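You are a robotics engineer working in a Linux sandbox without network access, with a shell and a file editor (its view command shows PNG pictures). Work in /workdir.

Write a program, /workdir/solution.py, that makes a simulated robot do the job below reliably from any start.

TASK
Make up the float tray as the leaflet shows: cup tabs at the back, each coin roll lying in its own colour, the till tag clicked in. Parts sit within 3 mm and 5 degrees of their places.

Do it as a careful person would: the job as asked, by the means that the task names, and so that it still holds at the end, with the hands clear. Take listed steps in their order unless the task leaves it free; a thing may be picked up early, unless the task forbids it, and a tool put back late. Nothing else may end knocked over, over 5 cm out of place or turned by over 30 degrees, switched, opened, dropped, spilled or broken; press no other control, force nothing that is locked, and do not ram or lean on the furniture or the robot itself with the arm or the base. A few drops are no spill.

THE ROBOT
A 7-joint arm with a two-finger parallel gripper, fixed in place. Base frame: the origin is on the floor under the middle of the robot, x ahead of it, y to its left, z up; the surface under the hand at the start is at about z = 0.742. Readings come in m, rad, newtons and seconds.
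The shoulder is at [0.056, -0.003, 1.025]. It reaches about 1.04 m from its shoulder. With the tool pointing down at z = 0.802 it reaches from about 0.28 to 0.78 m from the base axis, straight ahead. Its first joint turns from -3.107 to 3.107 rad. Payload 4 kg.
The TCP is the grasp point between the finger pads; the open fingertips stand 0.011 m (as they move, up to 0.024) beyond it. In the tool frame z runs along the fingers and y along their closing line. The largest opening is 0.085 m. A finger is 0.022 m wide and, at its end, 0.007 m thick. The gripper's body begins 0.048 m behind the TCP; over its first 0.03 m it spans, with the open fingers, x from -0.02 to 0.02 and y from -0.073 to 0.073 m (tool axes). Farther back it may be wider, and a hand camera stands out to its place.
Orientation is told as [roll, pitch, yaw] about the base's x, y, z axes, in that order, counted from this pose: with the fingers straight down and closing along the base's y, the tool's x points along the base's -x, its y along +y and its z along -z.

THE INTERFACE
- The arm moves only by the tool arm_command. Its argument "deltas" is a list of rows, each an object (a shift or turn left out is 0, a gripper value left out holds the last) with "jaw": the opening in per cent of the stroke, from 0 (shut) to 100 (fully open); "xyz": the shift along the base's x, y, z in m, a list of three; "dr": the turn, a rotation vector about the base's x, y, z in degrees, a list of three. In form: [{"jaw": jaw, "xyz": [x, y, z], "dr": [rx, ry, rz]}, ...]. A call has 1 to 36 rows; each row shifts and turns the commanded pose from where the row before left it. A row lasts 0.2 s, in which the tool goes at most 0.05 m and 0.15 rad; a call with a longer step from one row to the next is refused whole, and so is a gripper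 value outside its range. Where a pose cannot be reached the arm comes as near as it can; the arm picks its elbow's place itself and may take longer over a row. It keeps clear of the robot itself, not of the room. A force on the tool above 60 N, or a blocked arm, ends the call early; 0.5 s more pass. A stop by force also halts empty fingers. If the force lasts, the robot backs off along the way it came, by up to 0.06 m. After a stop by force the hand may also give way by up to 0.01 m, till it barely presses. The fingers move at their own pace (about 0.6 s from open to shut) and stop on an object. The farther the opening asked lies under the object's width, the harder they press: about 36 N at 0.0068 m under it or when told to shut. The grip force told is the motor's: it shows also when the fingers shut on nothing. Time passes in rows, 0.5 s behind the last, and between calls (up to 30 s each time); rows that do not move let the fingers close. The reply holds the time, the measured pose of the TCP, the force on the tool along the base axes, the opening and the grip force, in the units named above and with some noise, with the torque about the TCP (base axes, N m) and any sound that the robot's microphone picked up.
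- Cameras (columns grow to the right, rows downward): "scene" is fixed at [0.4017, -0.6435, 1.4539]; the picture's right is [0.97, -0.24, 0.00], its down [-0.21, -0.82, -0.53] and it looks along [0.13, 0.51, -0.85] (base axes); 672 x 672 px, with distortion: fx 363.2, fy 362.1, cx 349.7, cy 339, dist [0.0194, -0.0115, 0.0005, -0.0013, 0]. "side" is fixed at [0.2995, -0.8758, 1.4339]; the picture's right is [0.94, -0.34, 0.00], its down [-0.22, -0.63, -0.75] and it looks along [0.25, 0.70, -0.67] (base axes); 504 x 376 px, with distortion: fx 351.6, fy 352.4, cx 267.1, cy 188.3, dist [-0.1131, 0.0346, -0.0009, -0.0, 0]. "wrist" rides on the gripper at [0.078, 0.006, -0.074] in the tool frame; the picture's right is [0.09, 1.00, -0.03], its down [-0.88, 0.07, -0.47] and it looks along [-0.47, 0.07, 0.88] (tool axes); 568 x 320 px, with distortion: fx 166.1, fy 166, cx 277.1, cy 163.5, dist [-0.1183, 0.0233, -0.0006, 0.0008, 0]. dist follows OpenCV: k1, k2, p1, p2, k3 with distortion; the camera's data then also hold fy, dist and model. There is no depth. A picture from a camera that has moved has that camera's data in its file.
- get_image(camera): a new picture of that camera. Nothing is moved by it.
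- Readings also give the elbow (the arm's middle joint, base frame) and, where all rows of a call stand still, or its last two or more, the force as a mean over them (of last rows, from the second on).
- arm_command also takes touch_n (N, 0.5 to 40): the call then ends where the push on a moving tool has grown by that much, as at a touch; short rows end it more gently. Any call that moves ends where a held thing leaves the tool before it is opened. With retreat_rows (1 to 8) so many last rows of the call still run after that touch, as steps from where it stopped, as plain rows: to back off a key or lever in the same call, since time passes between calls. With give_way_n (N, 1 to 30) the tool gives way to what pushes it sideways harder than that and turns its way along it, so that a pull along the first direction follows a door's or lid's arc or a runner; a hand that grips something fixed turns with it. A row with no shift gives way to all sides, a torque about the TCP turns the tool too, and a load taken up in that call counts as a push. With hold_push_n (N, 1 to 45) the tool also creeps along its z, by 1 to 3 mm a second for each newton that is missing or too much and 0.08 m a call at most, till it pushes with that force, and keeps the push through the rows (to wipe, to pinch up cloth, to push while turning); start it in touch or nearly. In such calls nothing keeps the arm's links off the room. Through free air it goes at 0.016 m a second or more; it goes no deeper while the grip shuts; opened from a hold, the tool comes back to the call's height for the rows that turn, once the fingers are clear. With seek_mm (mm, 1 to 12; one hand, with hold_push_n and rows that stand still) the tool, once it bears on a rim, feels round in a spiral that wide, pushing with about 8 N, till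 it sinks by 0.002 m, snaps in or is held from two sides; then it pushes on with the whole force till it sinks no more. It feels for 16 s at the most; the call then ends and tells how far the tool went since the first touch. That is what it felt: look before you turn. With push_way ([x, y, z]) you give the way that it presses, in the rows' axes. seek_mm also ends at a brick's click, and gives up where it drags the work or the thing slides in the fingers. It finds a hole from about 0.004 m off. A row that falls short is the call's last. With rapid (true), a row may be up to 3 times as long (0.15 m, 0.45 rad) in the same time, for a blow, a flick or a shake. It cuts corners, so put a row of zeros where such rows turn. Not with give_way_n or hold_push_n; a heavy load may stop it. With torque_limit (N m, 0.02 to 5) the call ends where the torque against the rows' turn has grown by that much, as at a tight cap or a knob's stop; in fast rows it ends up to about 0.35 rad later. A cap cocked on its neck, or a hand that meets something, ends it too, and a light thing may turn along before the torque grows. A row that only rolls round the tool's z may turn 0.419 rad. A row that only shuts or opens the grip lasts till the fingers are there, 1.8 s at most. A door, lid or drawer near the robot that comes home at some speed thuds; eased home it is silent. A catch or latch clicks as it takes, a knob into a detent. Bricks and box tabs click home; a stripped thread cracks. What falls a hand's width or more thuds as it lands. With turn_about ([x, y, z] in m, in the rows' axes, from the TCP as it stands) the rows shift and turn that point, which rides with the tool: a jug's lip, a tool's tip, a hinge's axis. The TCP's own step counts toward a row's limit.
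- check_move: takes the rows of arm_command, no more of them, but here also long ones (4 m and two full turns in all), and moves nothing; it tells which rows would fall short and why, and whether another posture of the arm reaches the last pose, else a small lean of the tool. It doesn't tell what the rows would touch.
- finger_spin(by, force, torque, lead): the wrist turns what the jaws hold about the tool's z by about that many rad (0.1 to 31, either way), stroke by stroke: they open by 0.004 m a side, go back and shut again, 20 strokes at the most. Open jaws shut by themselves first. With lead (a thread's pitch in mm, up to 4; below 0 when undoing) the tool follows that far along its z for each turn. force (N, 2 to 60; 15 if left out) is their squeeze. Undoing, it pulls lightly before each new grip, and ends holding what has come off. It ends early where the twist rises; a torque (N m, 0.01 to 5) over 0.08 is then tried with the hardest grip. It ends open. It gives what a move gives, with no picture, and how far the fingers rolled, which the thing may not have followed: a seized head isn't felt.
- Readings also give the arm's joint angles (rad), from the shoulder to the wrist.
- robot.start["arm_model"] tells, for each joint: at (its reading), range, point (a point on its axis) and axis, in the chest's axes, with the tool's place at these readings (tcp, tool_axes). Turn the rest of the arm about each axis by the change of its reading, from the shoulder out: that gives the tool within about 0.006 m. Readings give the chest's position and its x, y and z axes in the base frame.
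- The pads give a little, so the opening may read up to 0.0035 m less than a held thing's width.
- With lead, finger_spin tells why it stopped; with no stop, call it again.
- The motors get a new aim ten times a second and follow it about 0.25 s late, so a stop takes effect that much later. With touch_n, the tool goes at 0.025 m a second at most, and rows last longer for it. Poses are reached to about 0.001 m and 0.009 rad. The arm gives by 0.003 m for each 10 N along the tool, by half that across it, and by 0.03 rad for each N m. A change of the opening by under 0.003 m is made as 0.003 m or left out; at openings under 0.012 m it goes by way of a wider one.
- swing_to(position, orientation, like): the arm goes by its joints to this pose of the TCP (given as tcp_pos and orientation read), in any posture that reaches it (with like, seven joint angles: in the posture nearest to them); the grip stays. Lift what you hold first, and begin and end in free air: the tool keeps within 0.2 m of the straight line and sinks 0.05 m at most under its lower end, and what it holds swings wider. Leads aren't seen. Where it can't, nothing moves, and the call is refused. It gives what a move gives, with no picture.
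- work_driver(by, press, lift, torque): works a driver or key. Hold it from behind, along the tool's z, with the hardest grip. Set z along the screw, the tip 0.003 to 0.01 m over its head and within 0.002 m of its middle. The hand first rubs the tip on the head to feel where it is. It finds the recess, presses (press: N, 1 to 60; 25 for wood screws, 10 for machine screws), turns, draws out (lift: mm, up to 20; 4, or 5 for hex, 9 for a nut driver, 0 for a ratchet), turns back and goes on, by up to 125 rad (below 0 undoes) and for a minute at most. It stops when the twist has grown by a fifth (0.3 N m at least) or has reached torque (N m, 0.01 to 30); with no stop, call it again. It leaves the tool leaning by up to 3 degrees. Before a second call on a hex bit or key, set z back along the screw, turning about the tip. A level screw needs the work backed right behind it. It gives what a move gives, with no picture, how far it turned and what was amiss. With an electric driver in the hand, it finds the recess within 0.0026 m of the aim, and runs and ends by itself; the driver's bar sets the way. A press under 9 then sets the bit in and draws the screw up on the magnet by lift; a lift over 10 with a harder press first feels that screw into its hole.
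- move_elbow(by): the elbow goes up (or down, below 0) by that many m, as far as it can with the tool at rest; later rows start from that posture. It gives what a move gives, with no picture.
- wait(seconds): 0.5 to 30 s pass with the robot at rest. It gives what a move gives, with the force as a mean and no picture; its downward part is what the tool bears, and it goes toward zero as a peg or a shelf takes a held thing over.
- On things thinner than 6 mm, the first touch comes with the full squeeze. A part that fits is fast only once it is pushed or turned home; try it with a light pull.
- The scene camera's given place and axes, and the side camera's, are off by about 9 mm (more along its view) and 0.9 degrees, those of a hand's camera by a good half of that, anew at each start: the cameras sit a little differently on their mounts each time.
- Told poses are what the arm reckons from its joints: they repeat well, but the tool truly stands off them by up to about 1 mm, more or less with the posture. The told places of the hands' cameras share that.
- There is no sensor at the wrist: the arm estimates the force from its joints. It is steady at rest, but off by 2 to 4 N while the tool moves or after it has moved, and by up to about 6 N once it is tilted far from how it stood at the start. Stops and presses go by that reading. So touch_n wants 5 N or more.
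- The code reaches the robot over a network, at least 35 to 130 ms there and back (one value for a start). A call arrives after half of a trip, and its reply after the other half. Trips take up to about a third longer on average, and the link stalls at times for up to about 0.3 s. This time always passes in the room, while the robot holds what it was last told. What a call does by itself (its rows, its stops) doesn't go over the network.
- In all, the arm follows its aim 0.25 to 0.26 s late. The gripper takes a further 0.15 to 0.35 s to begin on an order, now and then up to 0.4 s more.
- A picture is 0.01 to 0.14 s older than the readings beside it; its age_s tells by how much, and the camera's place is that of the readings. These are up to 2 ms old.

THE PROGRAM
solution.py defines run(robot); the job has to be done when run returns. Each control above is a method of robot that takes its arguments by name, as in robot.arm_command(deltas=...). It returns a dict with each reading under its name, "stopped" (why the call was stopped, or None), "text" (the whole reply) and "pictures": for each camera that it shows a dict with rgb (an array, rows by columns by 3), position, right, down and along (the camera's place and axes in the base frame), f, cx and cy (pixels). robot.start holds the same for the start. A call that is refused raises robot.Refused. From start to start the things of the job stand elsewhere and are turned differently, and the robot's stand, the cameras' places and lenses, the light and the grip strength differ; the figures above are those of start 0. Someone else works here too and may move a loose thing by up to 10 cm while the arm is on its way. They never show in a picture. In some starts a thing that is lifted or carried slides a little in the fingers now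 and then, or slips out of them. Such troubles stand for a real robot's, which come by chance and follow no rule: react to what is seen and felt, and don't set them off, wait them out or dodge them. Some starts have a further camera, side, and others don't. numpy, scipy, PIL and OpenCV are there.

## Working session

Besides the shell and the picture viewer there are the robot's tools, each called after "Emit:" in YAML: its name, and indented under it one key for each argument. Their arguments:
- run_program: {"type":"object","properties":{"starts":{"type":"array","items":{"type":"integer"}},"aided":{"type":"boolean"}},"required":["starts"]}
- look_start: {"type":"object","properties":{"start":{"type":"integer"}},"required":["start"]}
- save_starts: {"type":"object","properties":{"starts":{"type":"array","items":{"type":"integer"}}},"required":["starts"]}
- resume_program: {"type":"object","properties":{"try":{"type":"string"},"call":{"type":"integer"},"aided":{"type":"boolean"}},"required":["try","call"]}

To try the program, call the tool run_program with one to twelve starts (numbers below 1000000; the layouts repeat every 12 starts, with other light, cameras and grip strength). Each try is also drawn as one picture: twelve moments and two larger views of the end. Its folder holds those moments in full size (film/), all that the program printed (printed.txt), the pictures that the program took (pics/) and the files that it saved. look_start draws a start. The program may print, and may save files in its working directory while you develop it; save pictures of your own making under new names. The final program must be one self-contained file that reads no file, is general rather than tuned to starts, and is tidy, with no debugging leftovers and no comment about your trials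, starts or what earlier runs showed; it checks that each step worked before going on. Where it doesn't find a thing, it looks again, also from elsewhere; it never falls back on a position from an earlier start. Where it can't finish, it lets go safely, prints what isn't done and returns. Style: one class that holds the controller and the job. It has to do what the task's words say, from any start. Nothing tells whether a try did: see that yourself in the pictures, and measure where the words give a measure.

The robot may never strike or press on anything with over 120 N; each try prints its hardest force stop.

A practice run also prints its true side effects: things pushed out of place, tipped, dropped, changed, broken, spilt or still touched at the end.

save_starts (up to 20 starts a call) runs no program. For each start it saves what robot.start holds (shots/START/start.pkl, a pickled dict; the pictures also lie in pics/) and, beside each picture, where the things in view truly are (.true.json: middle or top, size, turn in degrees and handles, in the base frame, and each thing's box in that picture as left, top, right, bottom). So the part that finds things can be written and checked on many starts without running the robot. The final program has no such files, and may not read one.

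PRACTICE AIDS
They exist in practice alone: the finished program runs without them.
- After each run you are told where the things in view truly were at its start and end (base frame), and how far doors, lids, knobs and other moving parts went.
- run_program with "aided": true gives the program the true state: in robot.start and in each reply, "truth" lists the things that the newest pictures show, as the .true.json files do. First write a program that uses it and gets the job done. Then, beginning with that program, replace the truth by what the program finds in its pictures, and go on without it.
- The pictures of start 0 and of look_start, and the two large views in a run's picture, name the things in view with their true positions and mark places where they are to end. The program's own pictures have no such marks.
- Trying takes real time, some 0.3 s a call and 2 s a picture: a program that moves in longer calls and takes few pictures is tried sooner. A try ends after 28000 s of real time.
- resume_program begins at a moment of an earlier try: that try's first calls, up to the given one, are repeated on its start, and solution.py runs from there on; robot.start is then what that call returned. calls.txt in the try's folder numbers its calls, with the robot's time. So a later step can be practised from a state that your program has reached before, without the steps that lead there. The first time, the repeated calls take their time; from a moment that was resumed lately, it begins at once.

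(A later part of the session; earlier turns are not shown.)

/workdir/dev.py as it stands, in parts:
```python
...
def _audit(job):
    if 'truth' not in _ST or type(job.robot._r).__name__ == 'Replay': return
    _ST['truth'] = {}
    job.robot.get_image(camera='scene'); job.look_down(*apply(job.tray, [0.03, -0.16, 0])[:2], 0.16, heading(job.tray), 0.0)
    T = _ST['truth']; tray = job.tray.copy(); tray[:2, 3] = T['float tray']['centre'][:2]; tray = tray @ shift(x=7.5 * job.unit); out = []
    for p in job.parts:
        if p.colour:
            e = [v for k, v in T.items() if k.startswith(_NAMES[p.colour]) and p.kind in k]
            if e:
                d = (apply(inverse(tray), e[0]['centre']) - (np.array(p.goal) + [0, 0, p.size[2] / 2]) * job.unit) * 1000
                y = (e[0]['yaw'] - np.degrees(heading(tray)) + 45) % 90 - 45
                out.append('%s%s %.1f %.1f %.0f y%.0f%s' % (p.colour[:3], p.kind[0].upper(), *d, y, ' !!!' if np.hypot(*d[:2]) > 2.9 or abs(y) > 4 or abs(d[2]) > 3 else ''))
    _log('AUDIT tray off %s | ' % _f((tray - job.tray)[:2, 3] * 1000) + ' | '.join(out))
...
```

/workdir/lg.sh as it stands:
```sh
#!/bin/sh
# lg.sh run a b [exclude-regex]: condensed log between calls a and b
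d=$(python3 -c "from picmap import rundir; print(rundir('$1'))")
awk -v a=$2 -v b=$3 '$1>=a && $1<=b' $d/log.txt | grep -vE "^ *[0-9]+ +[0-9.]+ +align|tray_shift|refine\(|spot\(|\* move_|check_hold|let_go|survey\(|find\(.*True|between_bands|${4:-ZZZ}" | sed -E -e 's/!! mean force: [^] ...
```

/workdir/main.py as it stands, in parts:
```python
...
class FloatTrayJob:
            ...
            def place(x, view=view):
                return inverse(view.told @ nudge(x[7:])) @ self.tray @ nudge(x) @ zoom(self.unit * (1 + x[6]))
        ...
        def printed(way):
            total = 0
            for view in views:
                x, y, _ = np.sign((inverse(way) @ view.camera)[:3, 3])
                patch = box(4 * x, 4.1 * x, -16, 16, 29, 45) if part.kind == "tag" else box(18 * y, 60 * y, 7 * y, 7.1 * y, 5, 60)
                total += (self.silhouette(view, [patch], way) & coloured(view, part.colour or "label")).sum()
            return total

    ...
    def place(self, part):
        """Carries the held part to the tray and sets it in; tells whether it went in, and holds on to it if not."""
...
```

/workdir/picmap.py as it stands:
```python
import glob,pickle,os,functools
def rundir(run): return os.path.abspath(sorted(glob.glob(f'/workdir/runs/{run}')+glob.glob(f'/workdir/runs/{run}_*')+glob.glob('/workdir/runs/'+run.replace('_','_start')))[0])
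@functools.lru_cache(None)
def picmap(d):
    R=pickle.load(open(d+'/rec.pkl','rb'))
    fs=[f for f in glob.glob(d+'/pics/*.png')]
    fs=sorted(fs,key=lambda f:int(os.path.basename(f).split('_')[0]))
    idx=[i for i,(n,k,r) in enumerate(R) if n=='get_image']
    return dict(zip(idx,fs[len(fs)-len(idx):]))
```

Emit:
run_program:
  starts: [2,6,7,10]
  aided: true

```text
start 2: the program ran to its end; ended at 1361 s after 796 calls; force stops 0; side effects: none; picture: runs/015_start2/film.png
truly, at the start (base frame, m): float tray middle [0.57, -0.156, 0.76], turned -105.0 degrees; two pound coin cup middle [0.705, 0.178, 0.762], turned -97.0 degrees; two pound coin roll middle [0.789, 0.119, 0.76], turned -102.0 degrees; one pound coin cup middle [0.662, 0.058, 0.762], turned -114.0 degrees; one pound coin roll middle [0.761, -0.021, 0.756], turned -102.0 degrees; fifty pence coin cup middle [0.557, 0.077, 0.762], turned -116.0 degrees; fifty pence coin roll middle [0.809, 0.212, 0.759], turned -102.0 degrees; twenty pence coin cup middle [0.536, 0.289, 0.762], turned -76.0 degrees; twenty pence coin roll middle [0.78, 0.073, 0.755], turned -102.0 degrees; ten pence coin cup middle [0.694, 0.275, 0.762], turned -95.0 degrees; ten pence coin roll middle [0.799, 0.166, 0.757], turned -102.0 degrees; two pence coin cup middle [0.468, 0.116, 0.762], turned -117.0 degrees; two pence coin roll middle [0.77, 0.026, 0.758], turned -102.0 degrees; five pound note bundle middle [0.476, -0.505, 0.779], turned -16.0 degrees; ten pound note bundle middle [0.517, -0.361, 0.781], turned -16.0 degrees; twenty pound note bundle middle [0.455, -0.577, 0.783], turned -16.0 degrees
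truly, at the end (base frame, m): float tray middle [0.57, -0.156, 0.76], turned -105.0 degrees; two pound coin cup middle [0.653, -0.048, 0.768], turned -105.0 degrees; two pound coin roll middle [0.651, -0.047, 0.76], turned -105.0 degrees; one pound coin cup middle [0.637, -0.111, 0.768], turned -105.0 degrees; one pound coin roll middle [0.636, -0.11, 0.758], turned -107.0 degrees; fifty pence coin cup middle [0.619, -0.175, 0.768], turned -105.0 degrees; fifty pence coin roll middle [0.619, -0.176, 0.76], turned -105.0 degrees; twenty pence coin cup middle [0.569, -0.024, 0.768], turned -105.0 degrees; twenty pence coin roll middle [0.569, -0.026, 0.757], turned -106.0 degrees; ten pence coin cup middle [0.552, -0.088, 0.768], turned -104.0 degrees; ten pence coin roll middle [0.551, -0.088, 0.758], turned -103.0 degrees; two pence coin cup middle [0.535, -0.153, 0.768], turned -105.0 degrees; two pence coin roll middle [0.534, -0.154, 0.759], turned -105.0 degrees; five pound note bundle middle [0.564, -0.209, 0.776], turned -15.0 degrees; ten pound note bundle middle [0.557, -0.239, 0.778], turned -15.0 degrees; twenty pound note bundle middle [0.55, -0.27, 0.78], turned -15.0 degrees
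The float tray is made up.

start 6: the program ran to its end; ended at 1441 s after 872 calls; force stops 0; side effects: none; picture: runs/015_start6/film.png
truly, at the start (base frame, m): float tray middle [0.549, -0.011, 0.773], turned -81.0 degrees; two pound coin cup middle [0.587, 0.39, 0.776], turned -71.0 degrees; two pound coin roll middle [0.716, 0.338, 0.772], turned 82.0 degrees; one pound coin cup middle [0.579, 0.217, 0.776], turned -78.0 degrees; one pound coin roll middle [0.702, 0.186, 0.769], turned -97.0 degrees; fifty pence coin cup middle [0.35, 0.349, 0.776], turned 144.0 degrees; fifty pence coin roll middle [0.742, 0.436, 0.772], turned 81.0 degrees; twenty pence coin cup middle [0.483, 0.308, 0.776], turned -92.0 degrees; twenty pence coin roll middle [0.708, 0.289, 0.768], turned 81.0 degrees; ten pence coin cup middle [0.614, 0.31, 0.776], turned 98.0 degrees; ten pence coin roll middle [0.726, 0.387, 0.77], turned -98.0 degrees; two pence coin cup middle [0.464, 0.208, 0.776], turned -76.0 degrees; two pence coin roll middle [0.7, 0.237, 0.771], turned 81.0 degrees; five pound note bundle middle [0.521, -0.379, 0.793], turned -13.0 degrees; ten pound note bundle middle [0.554, -0.232, 0.795], turned -13.0 degrees; twenty pound note bundle middle [0.504, -0.453, 0.797], turned -13.0 degrees
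truly, at the end (base frame, m): float tray middle [0.549, -0.011, 0.773], turned -81.0 degrees; two pound coin cup middle [0.58, 0.122, 0.781], turned -81.0 degrees; two pound coin roll middle [0.579, 0.122, 0.774], turned 101.0 degrees; one pound coin cup middle [0.591, 0.057, 0.781], turned -80.0 degrees; one pound coin roll middle [0.59, 0.058, 0.771], turned -81.0 degrees; fifty pence coin cup middle [0.601, -0.007, 0.781], turned -81.0 degrees; fifty pence coin roll middle [0.602, -0.006, 0.773], turned 99.0 degrees; twenty pence coin cup middle [0.495, 0.11, 0.781], turned -81.0 degrees; twenty pence coin roll middle [0.494, 0.11, 0.77], turned 99.0 degrees; ten pence coin cup middle [0.505, 0.044, 0.781], turned -81.0 degrees; ten pence coin roll middle [0.505, 0.044, 0.772], turned 99.0 degrees; two pence coin cup middle [0.515, -0.022, 0.781], turned -81.0 degrees; two pence coin roll middle [0.514, -0.021, 0.773], turned 99.0 degrees; five pound note bundle middle [0.566, -0.062, 0.789], turned 9.0 degrees; ten pound note bundle middle [0.571, -0.093, 0.792], turned 9.0 degrees; twenty pound note bundle middle [0.575, -0.124, 0.794], turned 9.0 degrees
The float tray is made up.

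start 7: the program ran to its end; ended at 1455 s after 854 calls; force stops 0; side effects: none; picture: runs/015_start7/film.png
truly, at the start (base frame, m): float tray middle [0.542, -0.054, 0.758], turned -98.0 degrees; two pound coin cup middle [0.661, 0.37, 0.76], turned 75.0 degrees; two pound coin roll middle [0.758, 0.32, 0.756], turned -92.0 degrees; one pound coin cup middle [0.532, 0.395, 0.76], turned -89.0 degrees; one pound coin roll middle [0.746, 0.085, 0.754], turned -91.0 degrees; fifty pence coin cup middle [0.591, 0.146, 0.76], turned 87.0 degrees; fifty pence coin roll middle [0.751, 0.132, 0.756], turned -92.0 degrees; twenty pence coin cup middle [0.625, 0.242, 0.76], turned 70.0 degrees; twenty pence coin roll middle [0.752, 0.178, 0.753], turned 88.0 degrees; ten pence coin cup middle [0.524, 0.3, 0.76], turned 82.0 degrees; ten pence coin roll middle [0.748, 0.273, 0.754], turned -91.0 degrees; two pence coin cup middle [0.42, 0.2, 0.76], turned -114.0 degrees; two pence coin roll middle [0.754, 0.226, 0.755], turned -92.0 degrees; five pound note bundle middle [0.526, -0.396, 0.776], turned -20.0 degrees; ten pound note bundle middle [0.574, -0.263, 0.778], turned -20.0 degrees; twenty pound note bundle middle [0.501, -0.462, 0.78], turned -20.0 degrees
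truly, at the end (base frame, m): float tray middle [0.542, -0.054, 0.758], turned -98.0 degrees; two pound coin cup middle [0.607, 0.057, 0.765], turned -98.0 degrees; two pound coin roll middle [0.606, 0.058, 0.758], turned -98.0 degrees; one pound coin cup middle [0.599, -0.005, 0.765], turned -98.0 degrees; one pound coin roll middle [0.598, -0.003, 0.756], turned -97.0 degrees; fifty pence coin cup middle [0.59, -0.064, 0.765], turned -98.0 degrees; fifty pence coin roll middle [0.591, -0.064, 0.758], turned -98.0 degrees; twenty pence coin cup middle [0.525, 0.069, 0.765], turned -98.0 degrees; twenty pence coin roll middle [0.524, 0.069, 0.755], turned 83.0 degrees; ten pence coin cup middle [0.517, 0.007, 0.765], turned -98.0 degrees; ten pence coin roll middle [0.516, 0.008, 0.756], turned -98.0 degrees; two pence coin cup middle [0.508, -0.054, 0.765], turned -97.0 degrees; two pence coin roll middle [0.507, -0.052, 0.757], turned -100.0 degrees; five pound note bundle middle [0.543, -0.105, 0.773], turned -8.0 degrees; ten pound note bundle middle [0.54, -0.131, 0.775], turned -8.0 degrees; twenty pound note bundle middle [0.534, -0.162, 0.777], turned -8.0 degrees
The float tray is made up.

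start 10: the program ran to its end; ended at 2070 s after 1103 calls; force stops 0; side effects: none; picture: runs/015_start10/film.png
truly, at the start (base frame, m): float tray middle [0.551, 0.022, 0.763], turned -90.0 degrees; two pound coin cup middle [0.604, 0.369, 0.766], turned -91.0 degrees; two pound coin roll middle [0.709, 0.347, 0.762], turned 96.0 degrees; one pound coin cup middle [0.467, 0.398, 0.766], turned -88.0 degrees; one pound coin roll middle [0.704, 0.399, 0.76], turned 96.0 degrees; fifty pence coin cup middle [0.584, 0.246, 0.766], turned 87.0 degrees; fifty pence coin roll middle [0.698, 0.455, 0.762], turned 96.0 degrees; twenty pence coin cup middle [0.341, 0.354, 0.766], turned -75.0 degrees; twenty pence coin roll middle [0.714, 0.291, 0.759], turned 96.0 degrees; ten pence coin cup middle [0.425, 0.221, 0.766], turned 99.0 degrees; ten pence coin roll middle [0.725, 0.184, 0.76], turned 96.0 degrees; two pence coin cup middle [0.571, 0.458, 0.766], turned -102.0 degrees; two pence coin roll middle [0.719, 0.239, 0.761], turned 96.0 degrees; five pound note bundle middle [0.515, -0.33, 0.782], turned 15.0 degrees; ten pound note bundle middle [0.477, -0.187, 0.784], turned 15.0 degrees; twenty pound note bundle middle [0.534, -0.401, 0.786], turned 15.0 degrees
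truly, at the end (base frame, m): float tray middle [0.551, 0.022, 0.763], turned -90.0 degrees; two pound coin cup middle [0.604, 0.369, 0.766], turned -91.0 degrees; two pound coin roll middle [0.709, 0.347, 0.762], turned 96.0 degrees; one pound coin cup middle [0.467, 0.398, 0.766], turned -88.0 degrees; one pound coin roll middle [0.704, 0.399, 0.76], turned 96.0 degrees; fifty pence coin cup middle [0.584, 0.246, 0.766], turned 87.0 degrees; fifty pence coin roll middle [0.698, 0.455, 0.762], turned 96.0 degrees; twenty pence coin cup middle [0.341, 0.354, 0.766], turned -75.0 degrees; twenty pence coin roll middle [0.714, 0.291, 0.759], turned 96.0 degrees; ten pence coin cup middle [0.425, 0.221, 0.766], turned 99.0 degrees; ten pence coin roll middle [0.725, 0.184, 0.76], turned 96.0 degrees; two pence coin cup middle [0.571, 0.458, 0.766], turned -102.0 degrees; two pence coin roll middle [0.719, 0.239, 0.761], turned 96.0 degrees; five pound note bundle middle [0.56, -0.028, 0.779], turned 0.0 degrees; ten pound note bundle middle [0.56, -0.062, 0.781], turned 0.0 degrees; twenty pound note bundle middle [0.559, -0.091, 0.783], turned 0.0 degrees
_ST['capped'] = 1; raise KeyboardInterrupt('cap')
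                                                                                                ^^^^^^^^^^^^^^^^^^^^^^^^^^^^^^
KeyboardInterrupt: cap
```

```bash
cd /workdir; cat > sm.sh <<'EOF'
#!/bin/sh
# sm.sh NNN: summary of all starts of a run
for d in runs/$1_*; do echo "== $d $(tail -1 $d/printed.txt | cut -c1-90)"; grep -E "INJECT|SLIPPED in work_on|Error|Interrupt|drag_clear\(|set_down\(|place.*False" $d/log.txt | sed -E -e 's/ +/ /g' -e 's/^ ?([0-9]+) [0-9.]+/\1/' -e 's/SLIPPED in work_on\(([a-z0-9 ]+) 0.*/slip:\1/' -e 's/INJECT.*/INJ/' -e 's/ <.*//' -e 's/ ->.*//' | head -40 | tr '\n' ';'; echo; grep AUDIT $d/log.txt | tr '|' '\n' | grep -E '!!!|AUDIT' | head -6 | tr '\n' '|'; echo; done
EOF
chmod +x sm.sh; sed -i "s/or abs(d\[2\]) > 3 else/or abs(d[2]) > 4.5 else/" dev.py; ./sm.sh 015
```

```text
== runs/015_start10 
38 INJ;41 slip:divider 1;125 place(divider 2);127 SLIPPED in set_down(divider 2;127 slip:divider 2;242 drag_clear(divider 2);364 drag_clear(divider 2);447 drag_clear(divider 2);558 set_down(divider 2;664 place(teal bundle);670 set_down(teal bundle;727 place(teal bundle);734 set_down(teal bundle;790 place(teal bundle);796 set_down(teal bundle;853 place(teal bundle);859 set_down(teal bundle;988 INJ;991 slip:pink bundle;1020 drag_clear(pink bundle);1038 drag_clear(pink bundle);1064 set_down(pink bundle; if _ST['call'] == globals().get('_CAP', 1300) and not _ST.get('capped'): _ST['capped'] = 1; raise KeyboardInterrupt('cap');KeyboardInterrupt: cap;
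1103 2069.4 AUDIT tray off [-0.0723 -0.9085] | purC 1.7 221.9 -5 y-1 !!! | redC -135.3 316.0 -5 y2 !!! | yelC -18.2 229.3 -5 y-3 !!! | greC -175.0 206.7 -5 y15 !!! | bluC -90.9 138.9 -5 y9 !!! |
== runs/015_start2 The float tray is made up.
164 INJ;167 slip:teal bundle;445 slip:blue cup;463 INJ;466 slip:blue cup;652 INJ;655 slip:blue roll;
 796 1360.7 AUDIT tray off [-0.2481  0.0593] |
== runs/015_start6 The float tray is made up.
63 INJ;66 slip:divider 2;91 slip:divider 3;152 INJ;155 slip:brown bundle;178 drag_clear(brown bundle);197 drag_clear(brown bundle);231 drag_clear(brown bundle);249 drag_clear(brown bundle);268 drag_clear(brown bundle);504 INJ;507 slip:green cup;708 INJ;711 slip:blue roll;751 set_down(blue roll;
 872 1440.6 AUDIT tray off [-0.4199 -1.2471] |
== runs/015_start7 The float tray is made up.
61 INJ;64 slip:divider 2;113 INJ;116 slip:teal bundle;343 INJ;346 slip:green cup;482 INJ;485 slip:red roll;712 INJ;715 slip:till tag;744 drag_clear(till tag);782 set_down(till tag;808 set_down(till tag;
 854 1454.6 AUDIT tray off [ 0.175  -0.5332] |
```

```bash
cd /workdir; W=180 ./lg.sh 015_10 36 250 "arm_c \[15|follow_tray|find_table|fit\(|spot_tray"
```

```text
36 * arm_c [] p=[0.4864, -0.2228, 0.8094] F=[-1.2, 1.7, 1.4] w=0.0032 g=82.1 
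37 pick(divider 1) -> True 
38 INJECT SLIP divider 1
41 * arm_c [] p=[0.5596, -0.0452, 0.9274] F=[0.0, 0.1, -0.6] w=0 g=69.8 
41 SLIPPED in place(divider 1) <559.7 -45.2 866.0|0 -0.2 -0.1>
41 SLIPPED in work_on(divider 1 0.0018) <559.7 -45.2 866.0|0 -0.2 -0.1>
53 recognise(divider 1 v44.. <559.7 -45.2 866.0|0 -0.2 -0.1>) -> [<559.2 -45.0 744.7|0 0 -0.1> 0.5748] DBG [0.5748]
55 see_seat(divider 1) -> True DBG [<0 -0.5 0.0|0 0 0.0> 0.8125]
55 locate(divider 1 <559.7 -45.2 866.0|0 -0.2 -0.1> [[0 None]]) -> True 
55 work_on(divider 1 0.00188) -> True 
57 inspect(divider 2) -> True DBG [1.425 0.9561]
57 plan(divider 2) -> {entry=<0 0 61.3|0 0 180.0> final=<0 0 61.3|0 0 180.0> opening=0.01616 shut=0 effort=0 rest=None} DBG 0.07339
62 * arm_c [7] p=[0.5067, -0.2934, 0.8093] F=[-0.4, 0.8, 1.1] w=0.0158 g=0 
63 * arm_c [] p=[0.5068, -0.2934, 0.8095] F=[-0.5, 0.7, 1.4] w=0.0032 g=81.9 
64 pick(divider 2) -> True 
69 measure_divider(divider 2) -> v69 DBG <-1.2 0 61.5|0 0.1 180.0>
71 * arm_c [7] p=[0.5603, -0.0761, 0.8132] F=[-0.9, 0.9, 2.3] w=0.0032 g=82.5 
72 * arm_c [7] p=[0.5604, -0.0761, 0.8132] F=[-1.0, 1.1, 2.4] w=0.0032 g=82.5 !! stopped in row 3: the force on the tool changed by as much as was asked; the commanded pose now lie
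72 lower_in(divider 2 0.04839 <0 0 0.0|0 0 0.0>) -> 0.007073 
76 measure_divider(divider 2) -> v76 DBG <-1.2 0 61.5|0 0.1 180.0>
79 refind_tray() -> None 
83 * arm_c [7] p=[0.5598, -0.0751, 0.8132] F=[-1.2, 1.4, 2.2] w=0.0032 g=82.0 !! stopped in row 14: the force on the tool changed by as much as was asked; the commanded pose now li
83 lower_in(divider 2 0.04839 <0 0 0.0|0 0 0.0>) -> 0.007074 
87 measure_divider(divider 2) -> v87 DBG <-1.3 0 61.5|0 0.1 179.9>
89 * arm_c [7] p=[0.5612, -0.0755, 0.8134] F=[-1.0, 0.5, 1.8] w=0.0032 g=82.1 
90 * arm_c [7] p=[0.5615, -0.0754, 0.8132] F=[-0.8, 0.1, 1.7] w=0.0032 g=82.1 !! stopped in row 3: the force on the tool changed by as much as was asked; the commanded pose now lie
90 lower_in(divider 2 0.04839 <1.5 0 0.0|0 0 0.0>) -> 0.007074 
94 measure_divider(divider 2) -> v94 DBG <-1.2 0 61.5|0 0.1 179.9>
96 * arm_c [7] p=[0.5595, -0.0753, 0.8132] F=[-1.5, 0.7, 1.6] w=0.0032 g=82.4 
97 * arm_c [7] p=[0.5596, -0.0753, 0.8132] F=[-2.0, 0.6, 1.0] w=0.0032 g=82.6 !! stopped in row 3: the force on the tool changed by as much as was asked; the commanded pose now lie
97 lower_in(divider 2 0.04839 <-1.5 0 0.0|0 0 0.0>) -> 0.007074 
101 measure_divider(divider 2) -> v101 DBG <-1.1 0 61.5|0 0.1 179.9>
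103 * arm_c [7] p=[0.56, -0.0745, 0.8131] F=[-1.6, -2.7, 3.5] w=0.0032 g=82.2 
104 * arm_c [7] p=[0.5595, -0.0746, 0.8132] F=[-1.5, -1.4, 3.0] w=0.0032 g=81.7 !! stopped in row 4: the force on the tool changed by as much as was asked; the commanded pose now l
104 lower_in(divider 2 0.04839 <0 1.5 0.0|0 0 0.0>) -> 0.007073 
108 measure_divider(divider 2) -> v108 DBG <-1.1 0 61.5|0 0.1 179.9>
110 * arm_c [7] p=[0.5605, -0.0761, 0.813] F=[-1.4, 1.9, 3.8] w=0.0032 g=82.1 
111 * arm_c [7] p=[0.5604, -0.076, 0.8131] F=[-0.2, 1.6, 0.8] w=0.0032 g=82.4 !! stopped in row 3: the force on the tool changed by as much as was asked; the commanded pose now lie
111 lower_in(divider 2 0.04839 <0 -1.5 0.0|0 0 0.0>) -> 0.006973 
115 measure_divider(divider 2) -> v115 DBG <-1.1 0 61.5|0 0.1 179.9>
117 * arm_c [7] p=[0.5628, -0.0755, 0.8522] F=[-1.5, 0.6, 1.1] w=0.0032 g=82.5 !! stopped in row 3: the force on the tool changed by as much as was asked; the commanded pose now li
117 lower_in(divider 2 0.04839 <3.5 0 0.0|0 0 0.0>) -> 0.04607 
121 measure_divider(divider 2) -> v121 DBG <-1.2 0 61.5|0 0.1 179.9>
123 * arm_c [7] p=[0.559, -0.076, 0.8131] F=[3.2, 0.3, 2.9] w=0.0032 g=82.4 
124 * arm_c [7] p=[0.559, -0.0759, 0.8131] F=[1.9, 0.1, 2.4] w=0.0032 g=82.4 !! stopped in row 4: the force on the tool changed by as much as was asked; the commanded pose now lies
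124 lower_in(divider 2 0.04839 <-3.5 0 0.0|0 0 0.0>) -> 0.006973 
125 place(divider 2) -> False 
125 way_back(divider 2 <507.3 -293.2 748.0|0 0 15.1>) -> <507.3 -293.2 748.0|0 0 15.1> 
127 * arm_c [] p=[0.5066, -0.2911, 0.8978] F=[-0.2, 0.7, -0.2] w=0 g=69.4 !! stopped in row 8: the held thing left the tool; the commanded pose is now the measured one
127 SLIPPED in set_down(divider 2 <507.3 -293.2 748.0|0 0 15.1>) <504.9 -291.4 836.3|0.1 0.4 15.0>
127 SLIPPED in work_on(divider 2 0.0018) <504.9 -291.4 836.3|0.1 0.4 15.0>
139 recognise(divider 2 v130.. <504.9 -291.4 836.3|0.1 0.4 15.0>) -> [<492.4 -225.6 743.9|24.4 3.9 19.4> -0.01695] DBG [-0.44 -0.58 -0.48 -0.16 -0.19 -0.03 -0.1 -0.52]
150 recognise(divider 2 v141.. <492.4 -225.6 743.9|24.4 3.9 19.4>) -> [<492.7 -218.4 741.1|90 0 14.5> -0.04389] DBG [-1.02 -0.93 -0.27 -0.55 -0.18 -0.18 -0.2 -0.26]
150 locate(divider 2 <504.9 -291.4 836.3|0.1 0.4 15.0> [[0 None] [-0.01695 <492.4 -225.6 743.9|24.4 3.9 19.4>] [-0.04389 <492.7 -218.4 741.1|90 0 14.5>]]) -> False 
175 recognise(divider 2 v164.. <559.1 -75.4 744.6|0 0 -0.1>) -> [<495.0 -219.6 759.6|40.3 -2.4 15.1> -0.1957] DBG [-0.46 -0.93 -0.29 -0.43 -0.53 -0.32 -0.36 -0.35]
187 recognise(divider 2 v177.. <495.0 -219.6 759.6|40.3 -2.4 15.1>) -> [<491.8 -219.9 742.7|40.6 8.8 15.9> -0.00178] DBG [-1 -0.92 -0.27 -0.51 -0.19 -0.05 -0.09 -0.17]
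187 locate(divider 2 <559.1 -75.4 744.6|0 0 -0.1> [[0 None] [-0.01695 <492.4 -225.6 743.9|24.4 3.9 19.4>] [-0.04389 <492.7 -218.4 741.1|90 0 14.5>] [-0.1957 <495.0 -219.6 759.6|40.
199 recognise(divider 2 v189.. <507.3 -293.2 748.0|0 0 15.1>) -> [<491.7 -222.8 747.6|33.7 -1.2 17.5> 0.00396] DBG [-0.34 -0.59 -0.5 -0.62 -0.2 -0.26 -0.02 -0.08]
211 recognise(divider 2 v201.. <491.7 -222.8 747.6|33.7 -1.2 17.5>) -> [<458.8 -318.0 741.1|90 0 117.8> -0.05505] DBG [-1.02 -0.92 -0.28 -0.51 -0.26 -0.12 -0.16 -0.21]
211 locate(divider 2 <507.3 -293.2 748.0|0 0 15.1> [[0 None] [-0.01695 <492.4 -225.6 743.9|24.4 3.9 19.4>] [-0.04389 <492.7 -218.4 741.1|90 0 14.5>] [-0.1957 <495.0 -219.6 759.6|40
222 recognise(divider 2 v213.. <354.9 -291.4 836.3|0.1 0.4 15.0>) -> [<505.6 -261.3 741.1|90 0 -63.9> -0.09946] DBG [-0.54 -0.73 -0.85 -0.36 -0.41 -0.19 -0.24 -0.64]
233 recognise(divider 2 v224.. <505.6 -261.3 741.1|90 0 -63.9>) -> [<493.1 -221.5 754.8|39.8 -0.1 16.3> 0.1758] DBG [-0.92 -0.21 -0.56 -0.09 -0.15 0.01 -0.06 -0]
233 locate(divider 2 <354.9 -291.4 836.3|0.1 0.4 15.0> [[0 None] [-0.01695 <492.4 -225.6 743.9|24.4 3.9 19.4>] [-0.04389 <492.7 -218.4 741.1|90 0 14.5>] [-0.1957 <495.0 -219.6 759.
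235 plan(divider 2) -> None DBG inf
240 * arm_c [5] p=[0.4982, -0.2364, 0.8053] F=[-0.4, 1.3, 3.3] w=0 g=50.3 !! stopped in row 12: the force on the tool changed by as much as was asked; the commanded pose now lies o
240 put_finger_on(<497.5 -236.3 775.9|0 0 16.3>) -> True 
241 * arm_c [5] p=[0.5356, -0.2226, 0.8008] F=[-4.2, 1.1, 4.3] w=0 g=50.3 
242 slide(<497.5 -236.3 775.9|0 0 16.3> [0.0376 0.0137 0. ]) -> None 
242 drag_clear(divider 2) -> None 
242 work_on(divider 2 0.00188) -> False 
```

```bash
cd /workdir && sed -i "s|-e 's/ held=|-e 's/ \\\\[\\\\[0 None.*\\\\]\\\\]\\\\)/)/' -e 's/!! stopped in row [0-9]+: the force on the tool changed.*/TOUCH/' -e 's/ held=|" lg.sh; W=150 ./lg.sh 015_10 440 740 "arm_c \[15|follow_tray|find_table|fit\(|spot_tray|recognise|work_on"; python3 mo.py 3 1 015_10:130,132,134,615,620,675
```

```text
440 locate(divider 2 <507.3 -293.2 748.0|0 0 15.1>) -> True 
440 plan(divider 2) -> None DBG inf
445 * arm_c [5] p=[0.5292, -0.221, 0.8029] F=[-0.5, 0.8, 2.3] w=0 g=70.2 
445 put_finger_on(<529.5 -221.9 781.6|0 0 12.2>) -> True 
446 * arm_c [5] p=[0.5492, -0.2567, 0.8012] F=[-2.8, 4.0, 5.6] w=0 g=69.9 
447 slide(<529.5 -221.9 781.6|0 0 12.2> [ 0.02 -0.0346 0. ]) -> None 
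447 drag_clear(divider 2) -> None 
469 locate(divider 2 <529.1 -211.5 756.1|25.1 -4.7 12.2>) -> False 
503 locate(divider 2 <558.9 -75.2 744.6|0 0 -0.1>) -> False 
523 locate(divider 2 <507.3 -293.2 748.0|0 0 15.1>) -> False 
544 locate(divider 2 <379.1 -211.5 756.1|25.1 -4.7 12.2>) -> True 
544 plan(divider 2) -> {entry=<42.1 14.4 24.2|90 0 0.0> final=<42.1 14.4 24.2|90 0 0.0> shut=0.04439 opening=0.06139 effort=0.15 rest=<222.2 -478.4 74
549 * arm_c [7] p=[0.5921, -0.2399, 0.7885] F=[-0.4, 3.0, 3.6] w=0.0612 g=0.6 
550 * arm_c [] p=[0.592, -0.2398, 0.7872] F=[-1.3, 2.8, 1.0] w=0.0497 g=41.2 
551 pick(divider 2) -> True 
556 * arm_c [7] p=[0.1978, -0.5194, 0.7607] F=[-1.8, 1.7, 2.2] w=0.049 g=38.0 TOUCH
557 * arm_c [] p=[0.1978, -0.5195, 0.7606] F=[-1.7, 1.0, 1.3] w=0.0619 g=0 
558 set_down(divider 2 <222.2 -478.4 741.1|90 0 -90.7>) -> None 
569 locate(divider 2 <222.5 -477.3 746.4|90.2 0.1 -90.6>) -> True 
569 plan(divider 2) -> {entry=<0 -9.3 57.2|28.6 0 0.0> final=<0 -29.2 53.1|28.6 0 0.0> opening=0.02354 shut=0 effort=0.5 rest=None} DBG 1.655
574 * arm_c [7] p=[0.1672, -0.4782, 0.7504] F=[-3.3, 3.3, 2.7] w=0.023 g=0 
576 * arm_c [] p=[0.1713, -0.4783, 0.7707] F=[-2.8, 2.9, 0.7] w=0.0032 g=82.2 
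577 pick(divider 2) -> True 
582 measure_divider(divider 2) -> v582 DBG <-0.7 0 61.2|0 0.2 -180.0>
584 * arm_c [7] p=[0.5595, -0.0754, 0.8119] F=[-0.6, 0.1, 1.9] w=0.0032 g=82.5 
585 * arm_c [7] p=[0.56, -0.0756, 0.8094] F=[-0.7, 1.1, 1.9] w=0.0032 g=81.8 TOUCH
585 lower_in(divider 2 0.04839 <0 0 0.0|0 0 0.0>) -> 0.003637 
586 * arm_c [] p=[0.5599, -0.0755, 0.8093] F=[-0.4, 1.1, 1.4] w=0.013 g=0.2 
587 place(divider 2) -> True 
590 see_seat(divider 2) -> True DBG [<0 -0.7 0.0|0 0 0.0> 0.8571]
592 inspect(divider 3) -> True DBG [1.391 0.955]
592 plan(divider 3) -> {entry=<0 0 61.3|0 0 180.0> final=<0 0 61.3|0 0 180.0> opening=0.01616 shut=0 effort=0 rest=None} DBG 0.08723
597 * arm_c [7] p=[0.5373, -0.3971, 0.8093] F=[-1.7, 0.9, 2.5] w=0.0155 g=0 
598 * arm_c [] p=[0.5373, -0.3972, 0.8093] F=[-1.8, 0.7, 2.5] w=0.0032 g=82.0 
599 pick(divider 3) -> True 
604 measure_divider(divider 3) -> v604 DBG <-1.2 0 61.3|0 0.1 180.0>
606 * arm_c [7] p=[0.5603, -0.1062, 0.8123] F=[-0.4, 0.5, 2.1] w=0.0032 g=82.6 
607 * arm_c [7] p=[0.56, -0.1061, 0.8087] F=[-0.9, 1.3, 2.2] w=0.0032 g=83.0 TOUCH
607 lower_in(divider 3 0.04839 <0 0 0.0|0 0 0.0>) -> 0.002785 
608 * arm_c [] p=[0.5601, -0.1061, 0.8087] F=[-0.5, 1.1, 2.1] w=0.013 g=0 
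609 place(divider 3) -> True 
612 see_seat(divider 3) -> True DBG [<0 -0.1 0.0|0 0 0.1> 0.8929]
612 review([divider 1 divider 2]) -> None 
614 inspect(teal bundle) -> True DBG [0.8896 0.9321]
614 plan(teal bundle) -> {entry=<0 0 77.1|0 0 180.0> final=<0 0 77.1|0 0 180.0> opening=0.02773 shut=0 effort=0 rest=None} DBG 0.07674
620 * arm_c [7] p=[0.5281, -0.3608, 0.8239] F=[-1.7, 1.2, 1.7] w=0.0277 g=0.1 
621 * arm_c [] p=[0.5282, -0.3606, 0.8245] F=[-1.2, 1.3, 1.5] w=0.0148 g=87.8 
622 pick(teal bundle) -> True 
627 * arm_c [7] p=[0.5598, -0.0293, 0.8334] F=[-1.8, 0.6, 2.6] w=0.0148 g=87.8 TOUCH
627 lower_in(teal bundle 0.07784 <0 0 0.0|0 0 0.0>) -> 0.01211 
631 refind_tray() -> None 
635 * arm_c [7] p=[0.5597, -0.0297, 0.8332] F=[-1.9, 1.4, 2.4] w=0.0148 g=87.6 TOUCH
635 lower_in(teal bundle 0.07784 <0 0 0.0|0 0 0.0>) -> 0.01223 
640 * arm_c [7] p=[0.5613, -0.0298, 0.8337] F=[-1.7, 0.7, 2.4] w=0.0148 g=87.3 TOUCH
640 lower_in(teal bundle 0.07784 <1.5 0 0.0|0 0 0.0>) -> 0.01014 
644 * arm_c [7] p=[0.5585, -0.0297, 0.8329] F=[-1.7, 0.4, 2.4] w=0.0148 g=87.9 TOUCH
644 lower_in(teal bundle 0.07784 <-1.5 0 0.0|0 0 0.0>) -> 0.008552 
648 * arm_c [7] p=[0.5591, -0.029, 0.833] F=[-2.9, 1.2, 7.3] w=0.0148 g=87.9 
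649 * arm_c [7] p=[0.5589, -0.0292, 0.8329] F=[-2.4, 0.9, 1.6] w=0.0148 g=88.1 TOUCH
649 lower_in(teal bundle 0.07784 <0 1.5 0.0|0 0 0.0>) -> 0.00849 
654 * arm_c [7] p=[0.5587, -0.0309, 0.8332] F=[-2.3, 1.3, 3.1] w=0.0148 g=88.0 TOUCH
654 lower_in(teal bundle 0.07784 <0 -1.5 0.0|0 0 0.0>) -> 0.008762 
658 * arm_c [7] p=[0.5631, -0.0303, 0.8343] F=[-3.0, 1.3, 7.9] w=0.0148 g=87.7 
659 * arm_c [7] p=[0.563, -0.0299, 0.8343] F=[-1.9, 0.8, 2.2] w=0.0148 g=87.7 TOUCH
659 lower_in(teal bundle 0.07784 <3.5 0 0.0|0 0 0.0>) -> 0.009552 
663 * arm_c [7] p=[0.5555, -0.0304, 0.8325] F=[-2.3, -0.3, 3.1] w=0.0148 g=88.0 TOUCH
663 lower_in(teal bundle 0.07784 <-3.5 0 0.0|0 0 0.0>) -> 0.008094 
664 place(teal bundle) -> False 
664 way_back(teal bundle <527.6 -360.8 747.9|0 0 12.4>) -> <527.6 -360.8 747.9|0 0 12.4> 
668 * arm_c [7] p=[0.5292, -0.3618, 0.8417] F=[-0.8, 0.4, 3.4] w=0.0148 g=87.8 TOUCH
669 * arm_c [] p=[0.5281, -0.36, 0.8394] F=[-1.4, -0.1, 1.6] w=0.0277 g=0.1 
670 set_down(teal bundle <527.6 -360.8 747.9|0 0 12.4>) -> None 
680 locate(teal bundle <529.1 -362.6 761.9|-0.5 0 12.3>) -> True 
680 plan(teal bundle) -> {entry=<0 0 77.1|0 0 180.0> final=<0 0 77.1|0 0 180.0> opening=0.02773 shut=0 effort=0 rest=None} DBG 0.07889
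685 * arm_c [7] p=[0.5273, -0.3612, 0.8244] F=[-1.5, 0.4, 1.8] w=0.0277 g=0.2 
686 * arm_c [] p=[0.5272, -0.3612, 0.8247] F=[-0.9, 0.3, 1.2] w=0.0148 g=87.9 
687 pick(teal bundle) -> True 
693 * arm_c [7] p=[0.5553, -0.0301, 0.8322] F=[-2.4, 1.2, 2.7] w=0.0148 g=88.2 TOUCH
693 lower_in(teal bundle 0.07784 <0 0 0.0|0 0 0.0>) -> 0.01071 
697 refind_tray() -> None 
700 * arm_c [7] p=[0.5554, -0.03, 0.8322] F=[-0.6, 0.5, 2.4] w=0.0148 g=87.5 TOUCH
700 lower_in(teal bundle 0.07784 <0 0 0.0|0 0 0.0>) -> 0.01078 
704 * arm_c [7] p=[0.5569, -0.0302, 0.8327] F=[-2.2, -0.3, 2.8] w=0.0148 g=87.9 TOUCH
704 lower_in(teal bundle 0.07784 <1.5 0 0.0|0 0 0.0>) -> 0.01184 
708 * arm_c [7] p=[0.5524, -0.0299, 0.8316] F=[-1.8, 0.8, 2.6] w=0.0148 g=87.4 TOUCH
708 lower_in(teal bundle 0.07784 <-1.5 0 0.0|0 0 0.0>) -> 0.01104 
713 * arm_c [7] p=[0.5547, -0.0279, 0.8317] F=[-1.5, -0.1, 1.7] w=0.0148 g=87.7 TOUCH
713 lower_in(teal bundle 0.07784 <0 1.5 0.0|0 0 0.0>) -> 0.01071 
717 * arm_c [7] p=[0.5545, -0.0322, 0.8321] F=[-1.3, 1.5, 2.0] w=0.0148 g=88.0 TOUCH
717 lower_in(teal bundle 0.07784 <0 -1.5 0.0|0 0 0.0>) -> 0.01112 
722 * arm_c [7] p=[0.558, -0.0297, 0.8329] F=[-1.7, 1.1, 2.2] w=0.0148 g=87.6 TOUCH
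722 lower_in(teal bundle 0.07784 <3.5 0 0.0|0 0 0.0>) -> 0.01194 
726 * arm_c [7] p=[0.5519, -0.0299, 0.8312] F=[-0.9, -0.1, 1.3] w=0.0148 g=87.7 TOUCH
726 lower_in(teal bundle 0.07784 <-3.5 0 0.0|0 0 0.0>) -> 0.01025 
727 place(teal bundle) -> False 
727 way_back(teal bundle <527.5 -361.6 747.9|0 0 13.1>) -> <527.6 -360.8 747.9|0 0 12.4> 
732 * arm_c [7] p=[0.5238, -0.363, 0.8387] F=[-1.6, -0.5, 2.8] w=0.0148 g=87.5 TOUCH
733 * arm_c [] p=[0.523, -0.3623, 0.8373] F=[-1.9, -0.5, 1.0] w=0.0277 g=0 
734 set_down(teal bundle <527.6 -360.8 747.9|0 0 12.4>) -> None 
```

View /workdir/v/m.png

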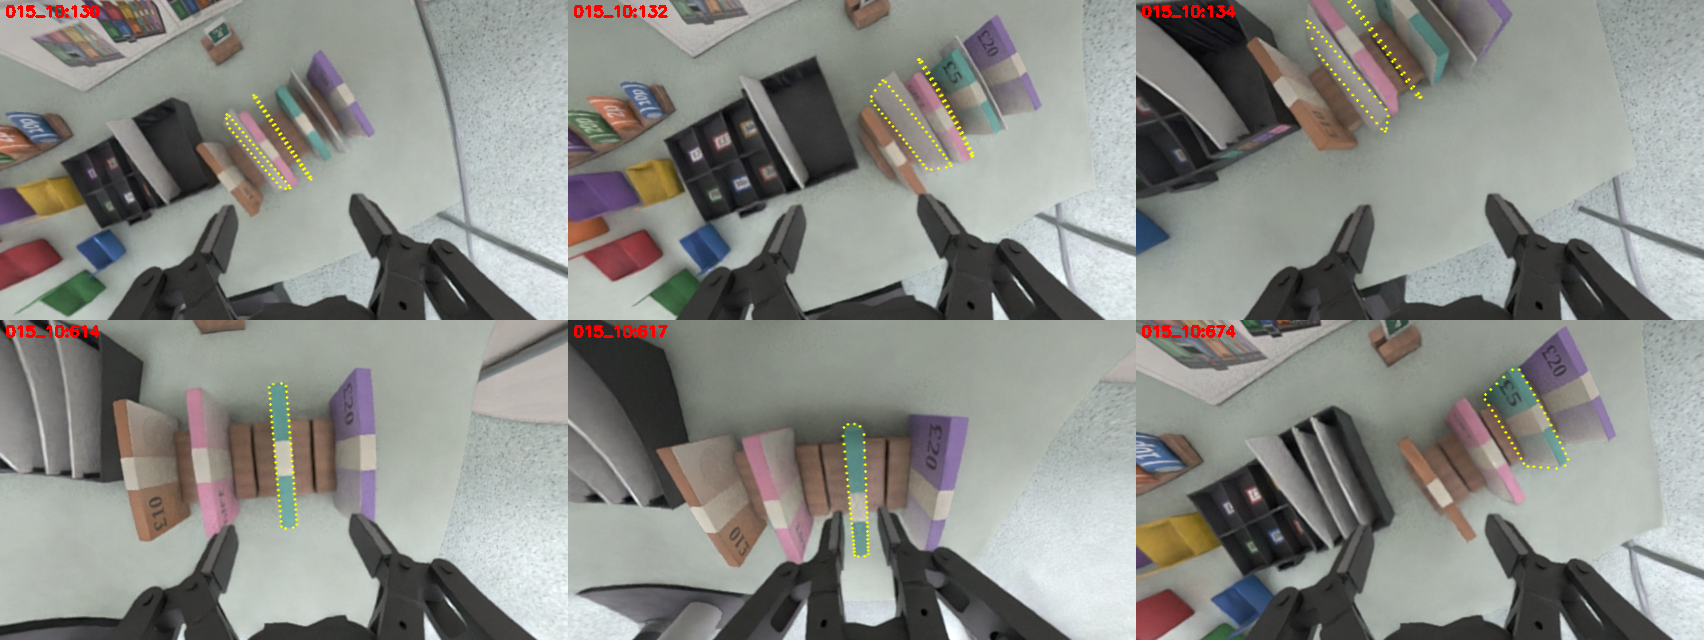

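```bash
cd /workdir && grep -B1 "check_hold(teal" runs/015_start10/log.txt | grep align | head -12 | cut -c1-110; W=150 ./lg.sh 015_10 860 985 "arm_c|follow_tray|find_table|fit\(|spot_tray|recognise|work_on|plan|inspect"; python3 mo.py 2 1.4 015_10:624,630,690,885
```

```text
 625 1131.5        align [v625] x=[0.4 0.3 0.1 0.4 5.3 0.9] share=0.64 n=35
 629 1141.2        align [v629] x=[ 0.1  0.2 -0.3  0.6  1.2  0.9] share=0.65 n=36
 637 1157.0        align [v637] x=[-0.8  0.1  2.6  0.3 -6.9 -1.2] share=0.75 n=42
 642 1168.3        align [v642] x=[  0.2   0.2   0.8   0.1 -11.9  -0.3] share=0.70 n=39
 646 1178.2        align [v646] x=[ 0.2  0.2  0.1  0.4 -2.6 -1. ] share=0.76 n=41
 651 1189.0        align [v651] x=[ 0.2  0.2  0.   0.5 -1.3  0.1] share=0.73 n=41
 656 1200.3        align [v656] x=[-0.5  0.2  0.3  0.3  1.  -0.2] share=0.81 n=44
 661 1210.9        align [v661] x=[ 0.4  0.2 -0.3  0.2  2.7  0.3] share=0.74 n=40
 690 1265.9        align [v690] x=[2.9 0.3 0.1 0.5 6.6 0.3] share=0.72 n=41
 695 1277.1        align [v695] x=[ 0.7  0.2 -0.1  0.6 -4.9 -0. ] share=0.67 n=39
 702 1291.4        align [v702] x=[ 0.3  0.2 -0.6 -0.3  6.   0.4] share=0.76 n=44
 706 1301.0        align [v706] x=[ 0.3  0.1 -0.3  0.1 -3.6  0.1] share=0.66 n=38
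870 locate(teal bundle <528.1 -361.5 747.9|0.1 0 -167.3>) -> True 
876 pick(teal bundle) -> True 
882 lower_in(teal bundle 0.07784 <0 0 0.0|0 0 0.0>) -> 0.01064 
886 refind_tray() -> None 
890 lower_in(teal bundle 0.07784 <0 0 0.0|0 0 0.0>) -> 0.01067 
894 lower_in(teal bundle 0.07784 <1.5 0 0.0|0 0 0.0>) -> 0.01122 
900 lower_in(teal bundle 0.07784 <-1.5 0 0.0|0 0 0.0>) -> 0.007246 
905 lower_in(teal bundle 0.07784 <0 1.5 0.0|0 0 0.0>) -> 0.004565 
907 place(teal bundle) -> True 
909 see_seat(teal bundle) -> True DBG [<0.3 1.9 0.1|0 0 0.2> 0.5625]
918 pick(brown bundle) -> True 
924 lower_in(brown bundle 0.07784 <0 0 0.0|0 0 0.0>) -> 0.01406 
928 refind_tray() -> None 
931 lower_in(brown bundle 0.07784 <0 0 0.0|0 0 0.0>) -> 0.01375 
936 lower_in(brown bundle 0.07784 <1.5 0 0.0|0 0 0.0>) -> 0.01409 
941 lower_in(brown bundle 0.07784 <-1.5 0 0.0|0 0 0.0>) -> 0.01364 
946 lower_in(brown bundle 0.07784 <0 1.5 0.0|0 0 0.0>) -> 0.01191 
952 lower_in(brown bundle 0.07784 <0 -1.5 0.0|0 0 0.0>) -> 0.004862 
954 place(brown bundle) -> True 
956 see_seat(brown bundle) -> True DBG [<0.8 -1.3 0.1|0 0 -0.0> 0.6724]
965 pick(violet bundle) -> True 
972 lower_in(violet bundle 0.07784 <0 0 0.0|0 0 0.0>) -> 0.0006458 
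974 place(violet bundle) -> True 
976 see_seat(violet bundle) -> True DBG [<-0.1 0.3 -0.3|0 0 0.3> 0.541]
```

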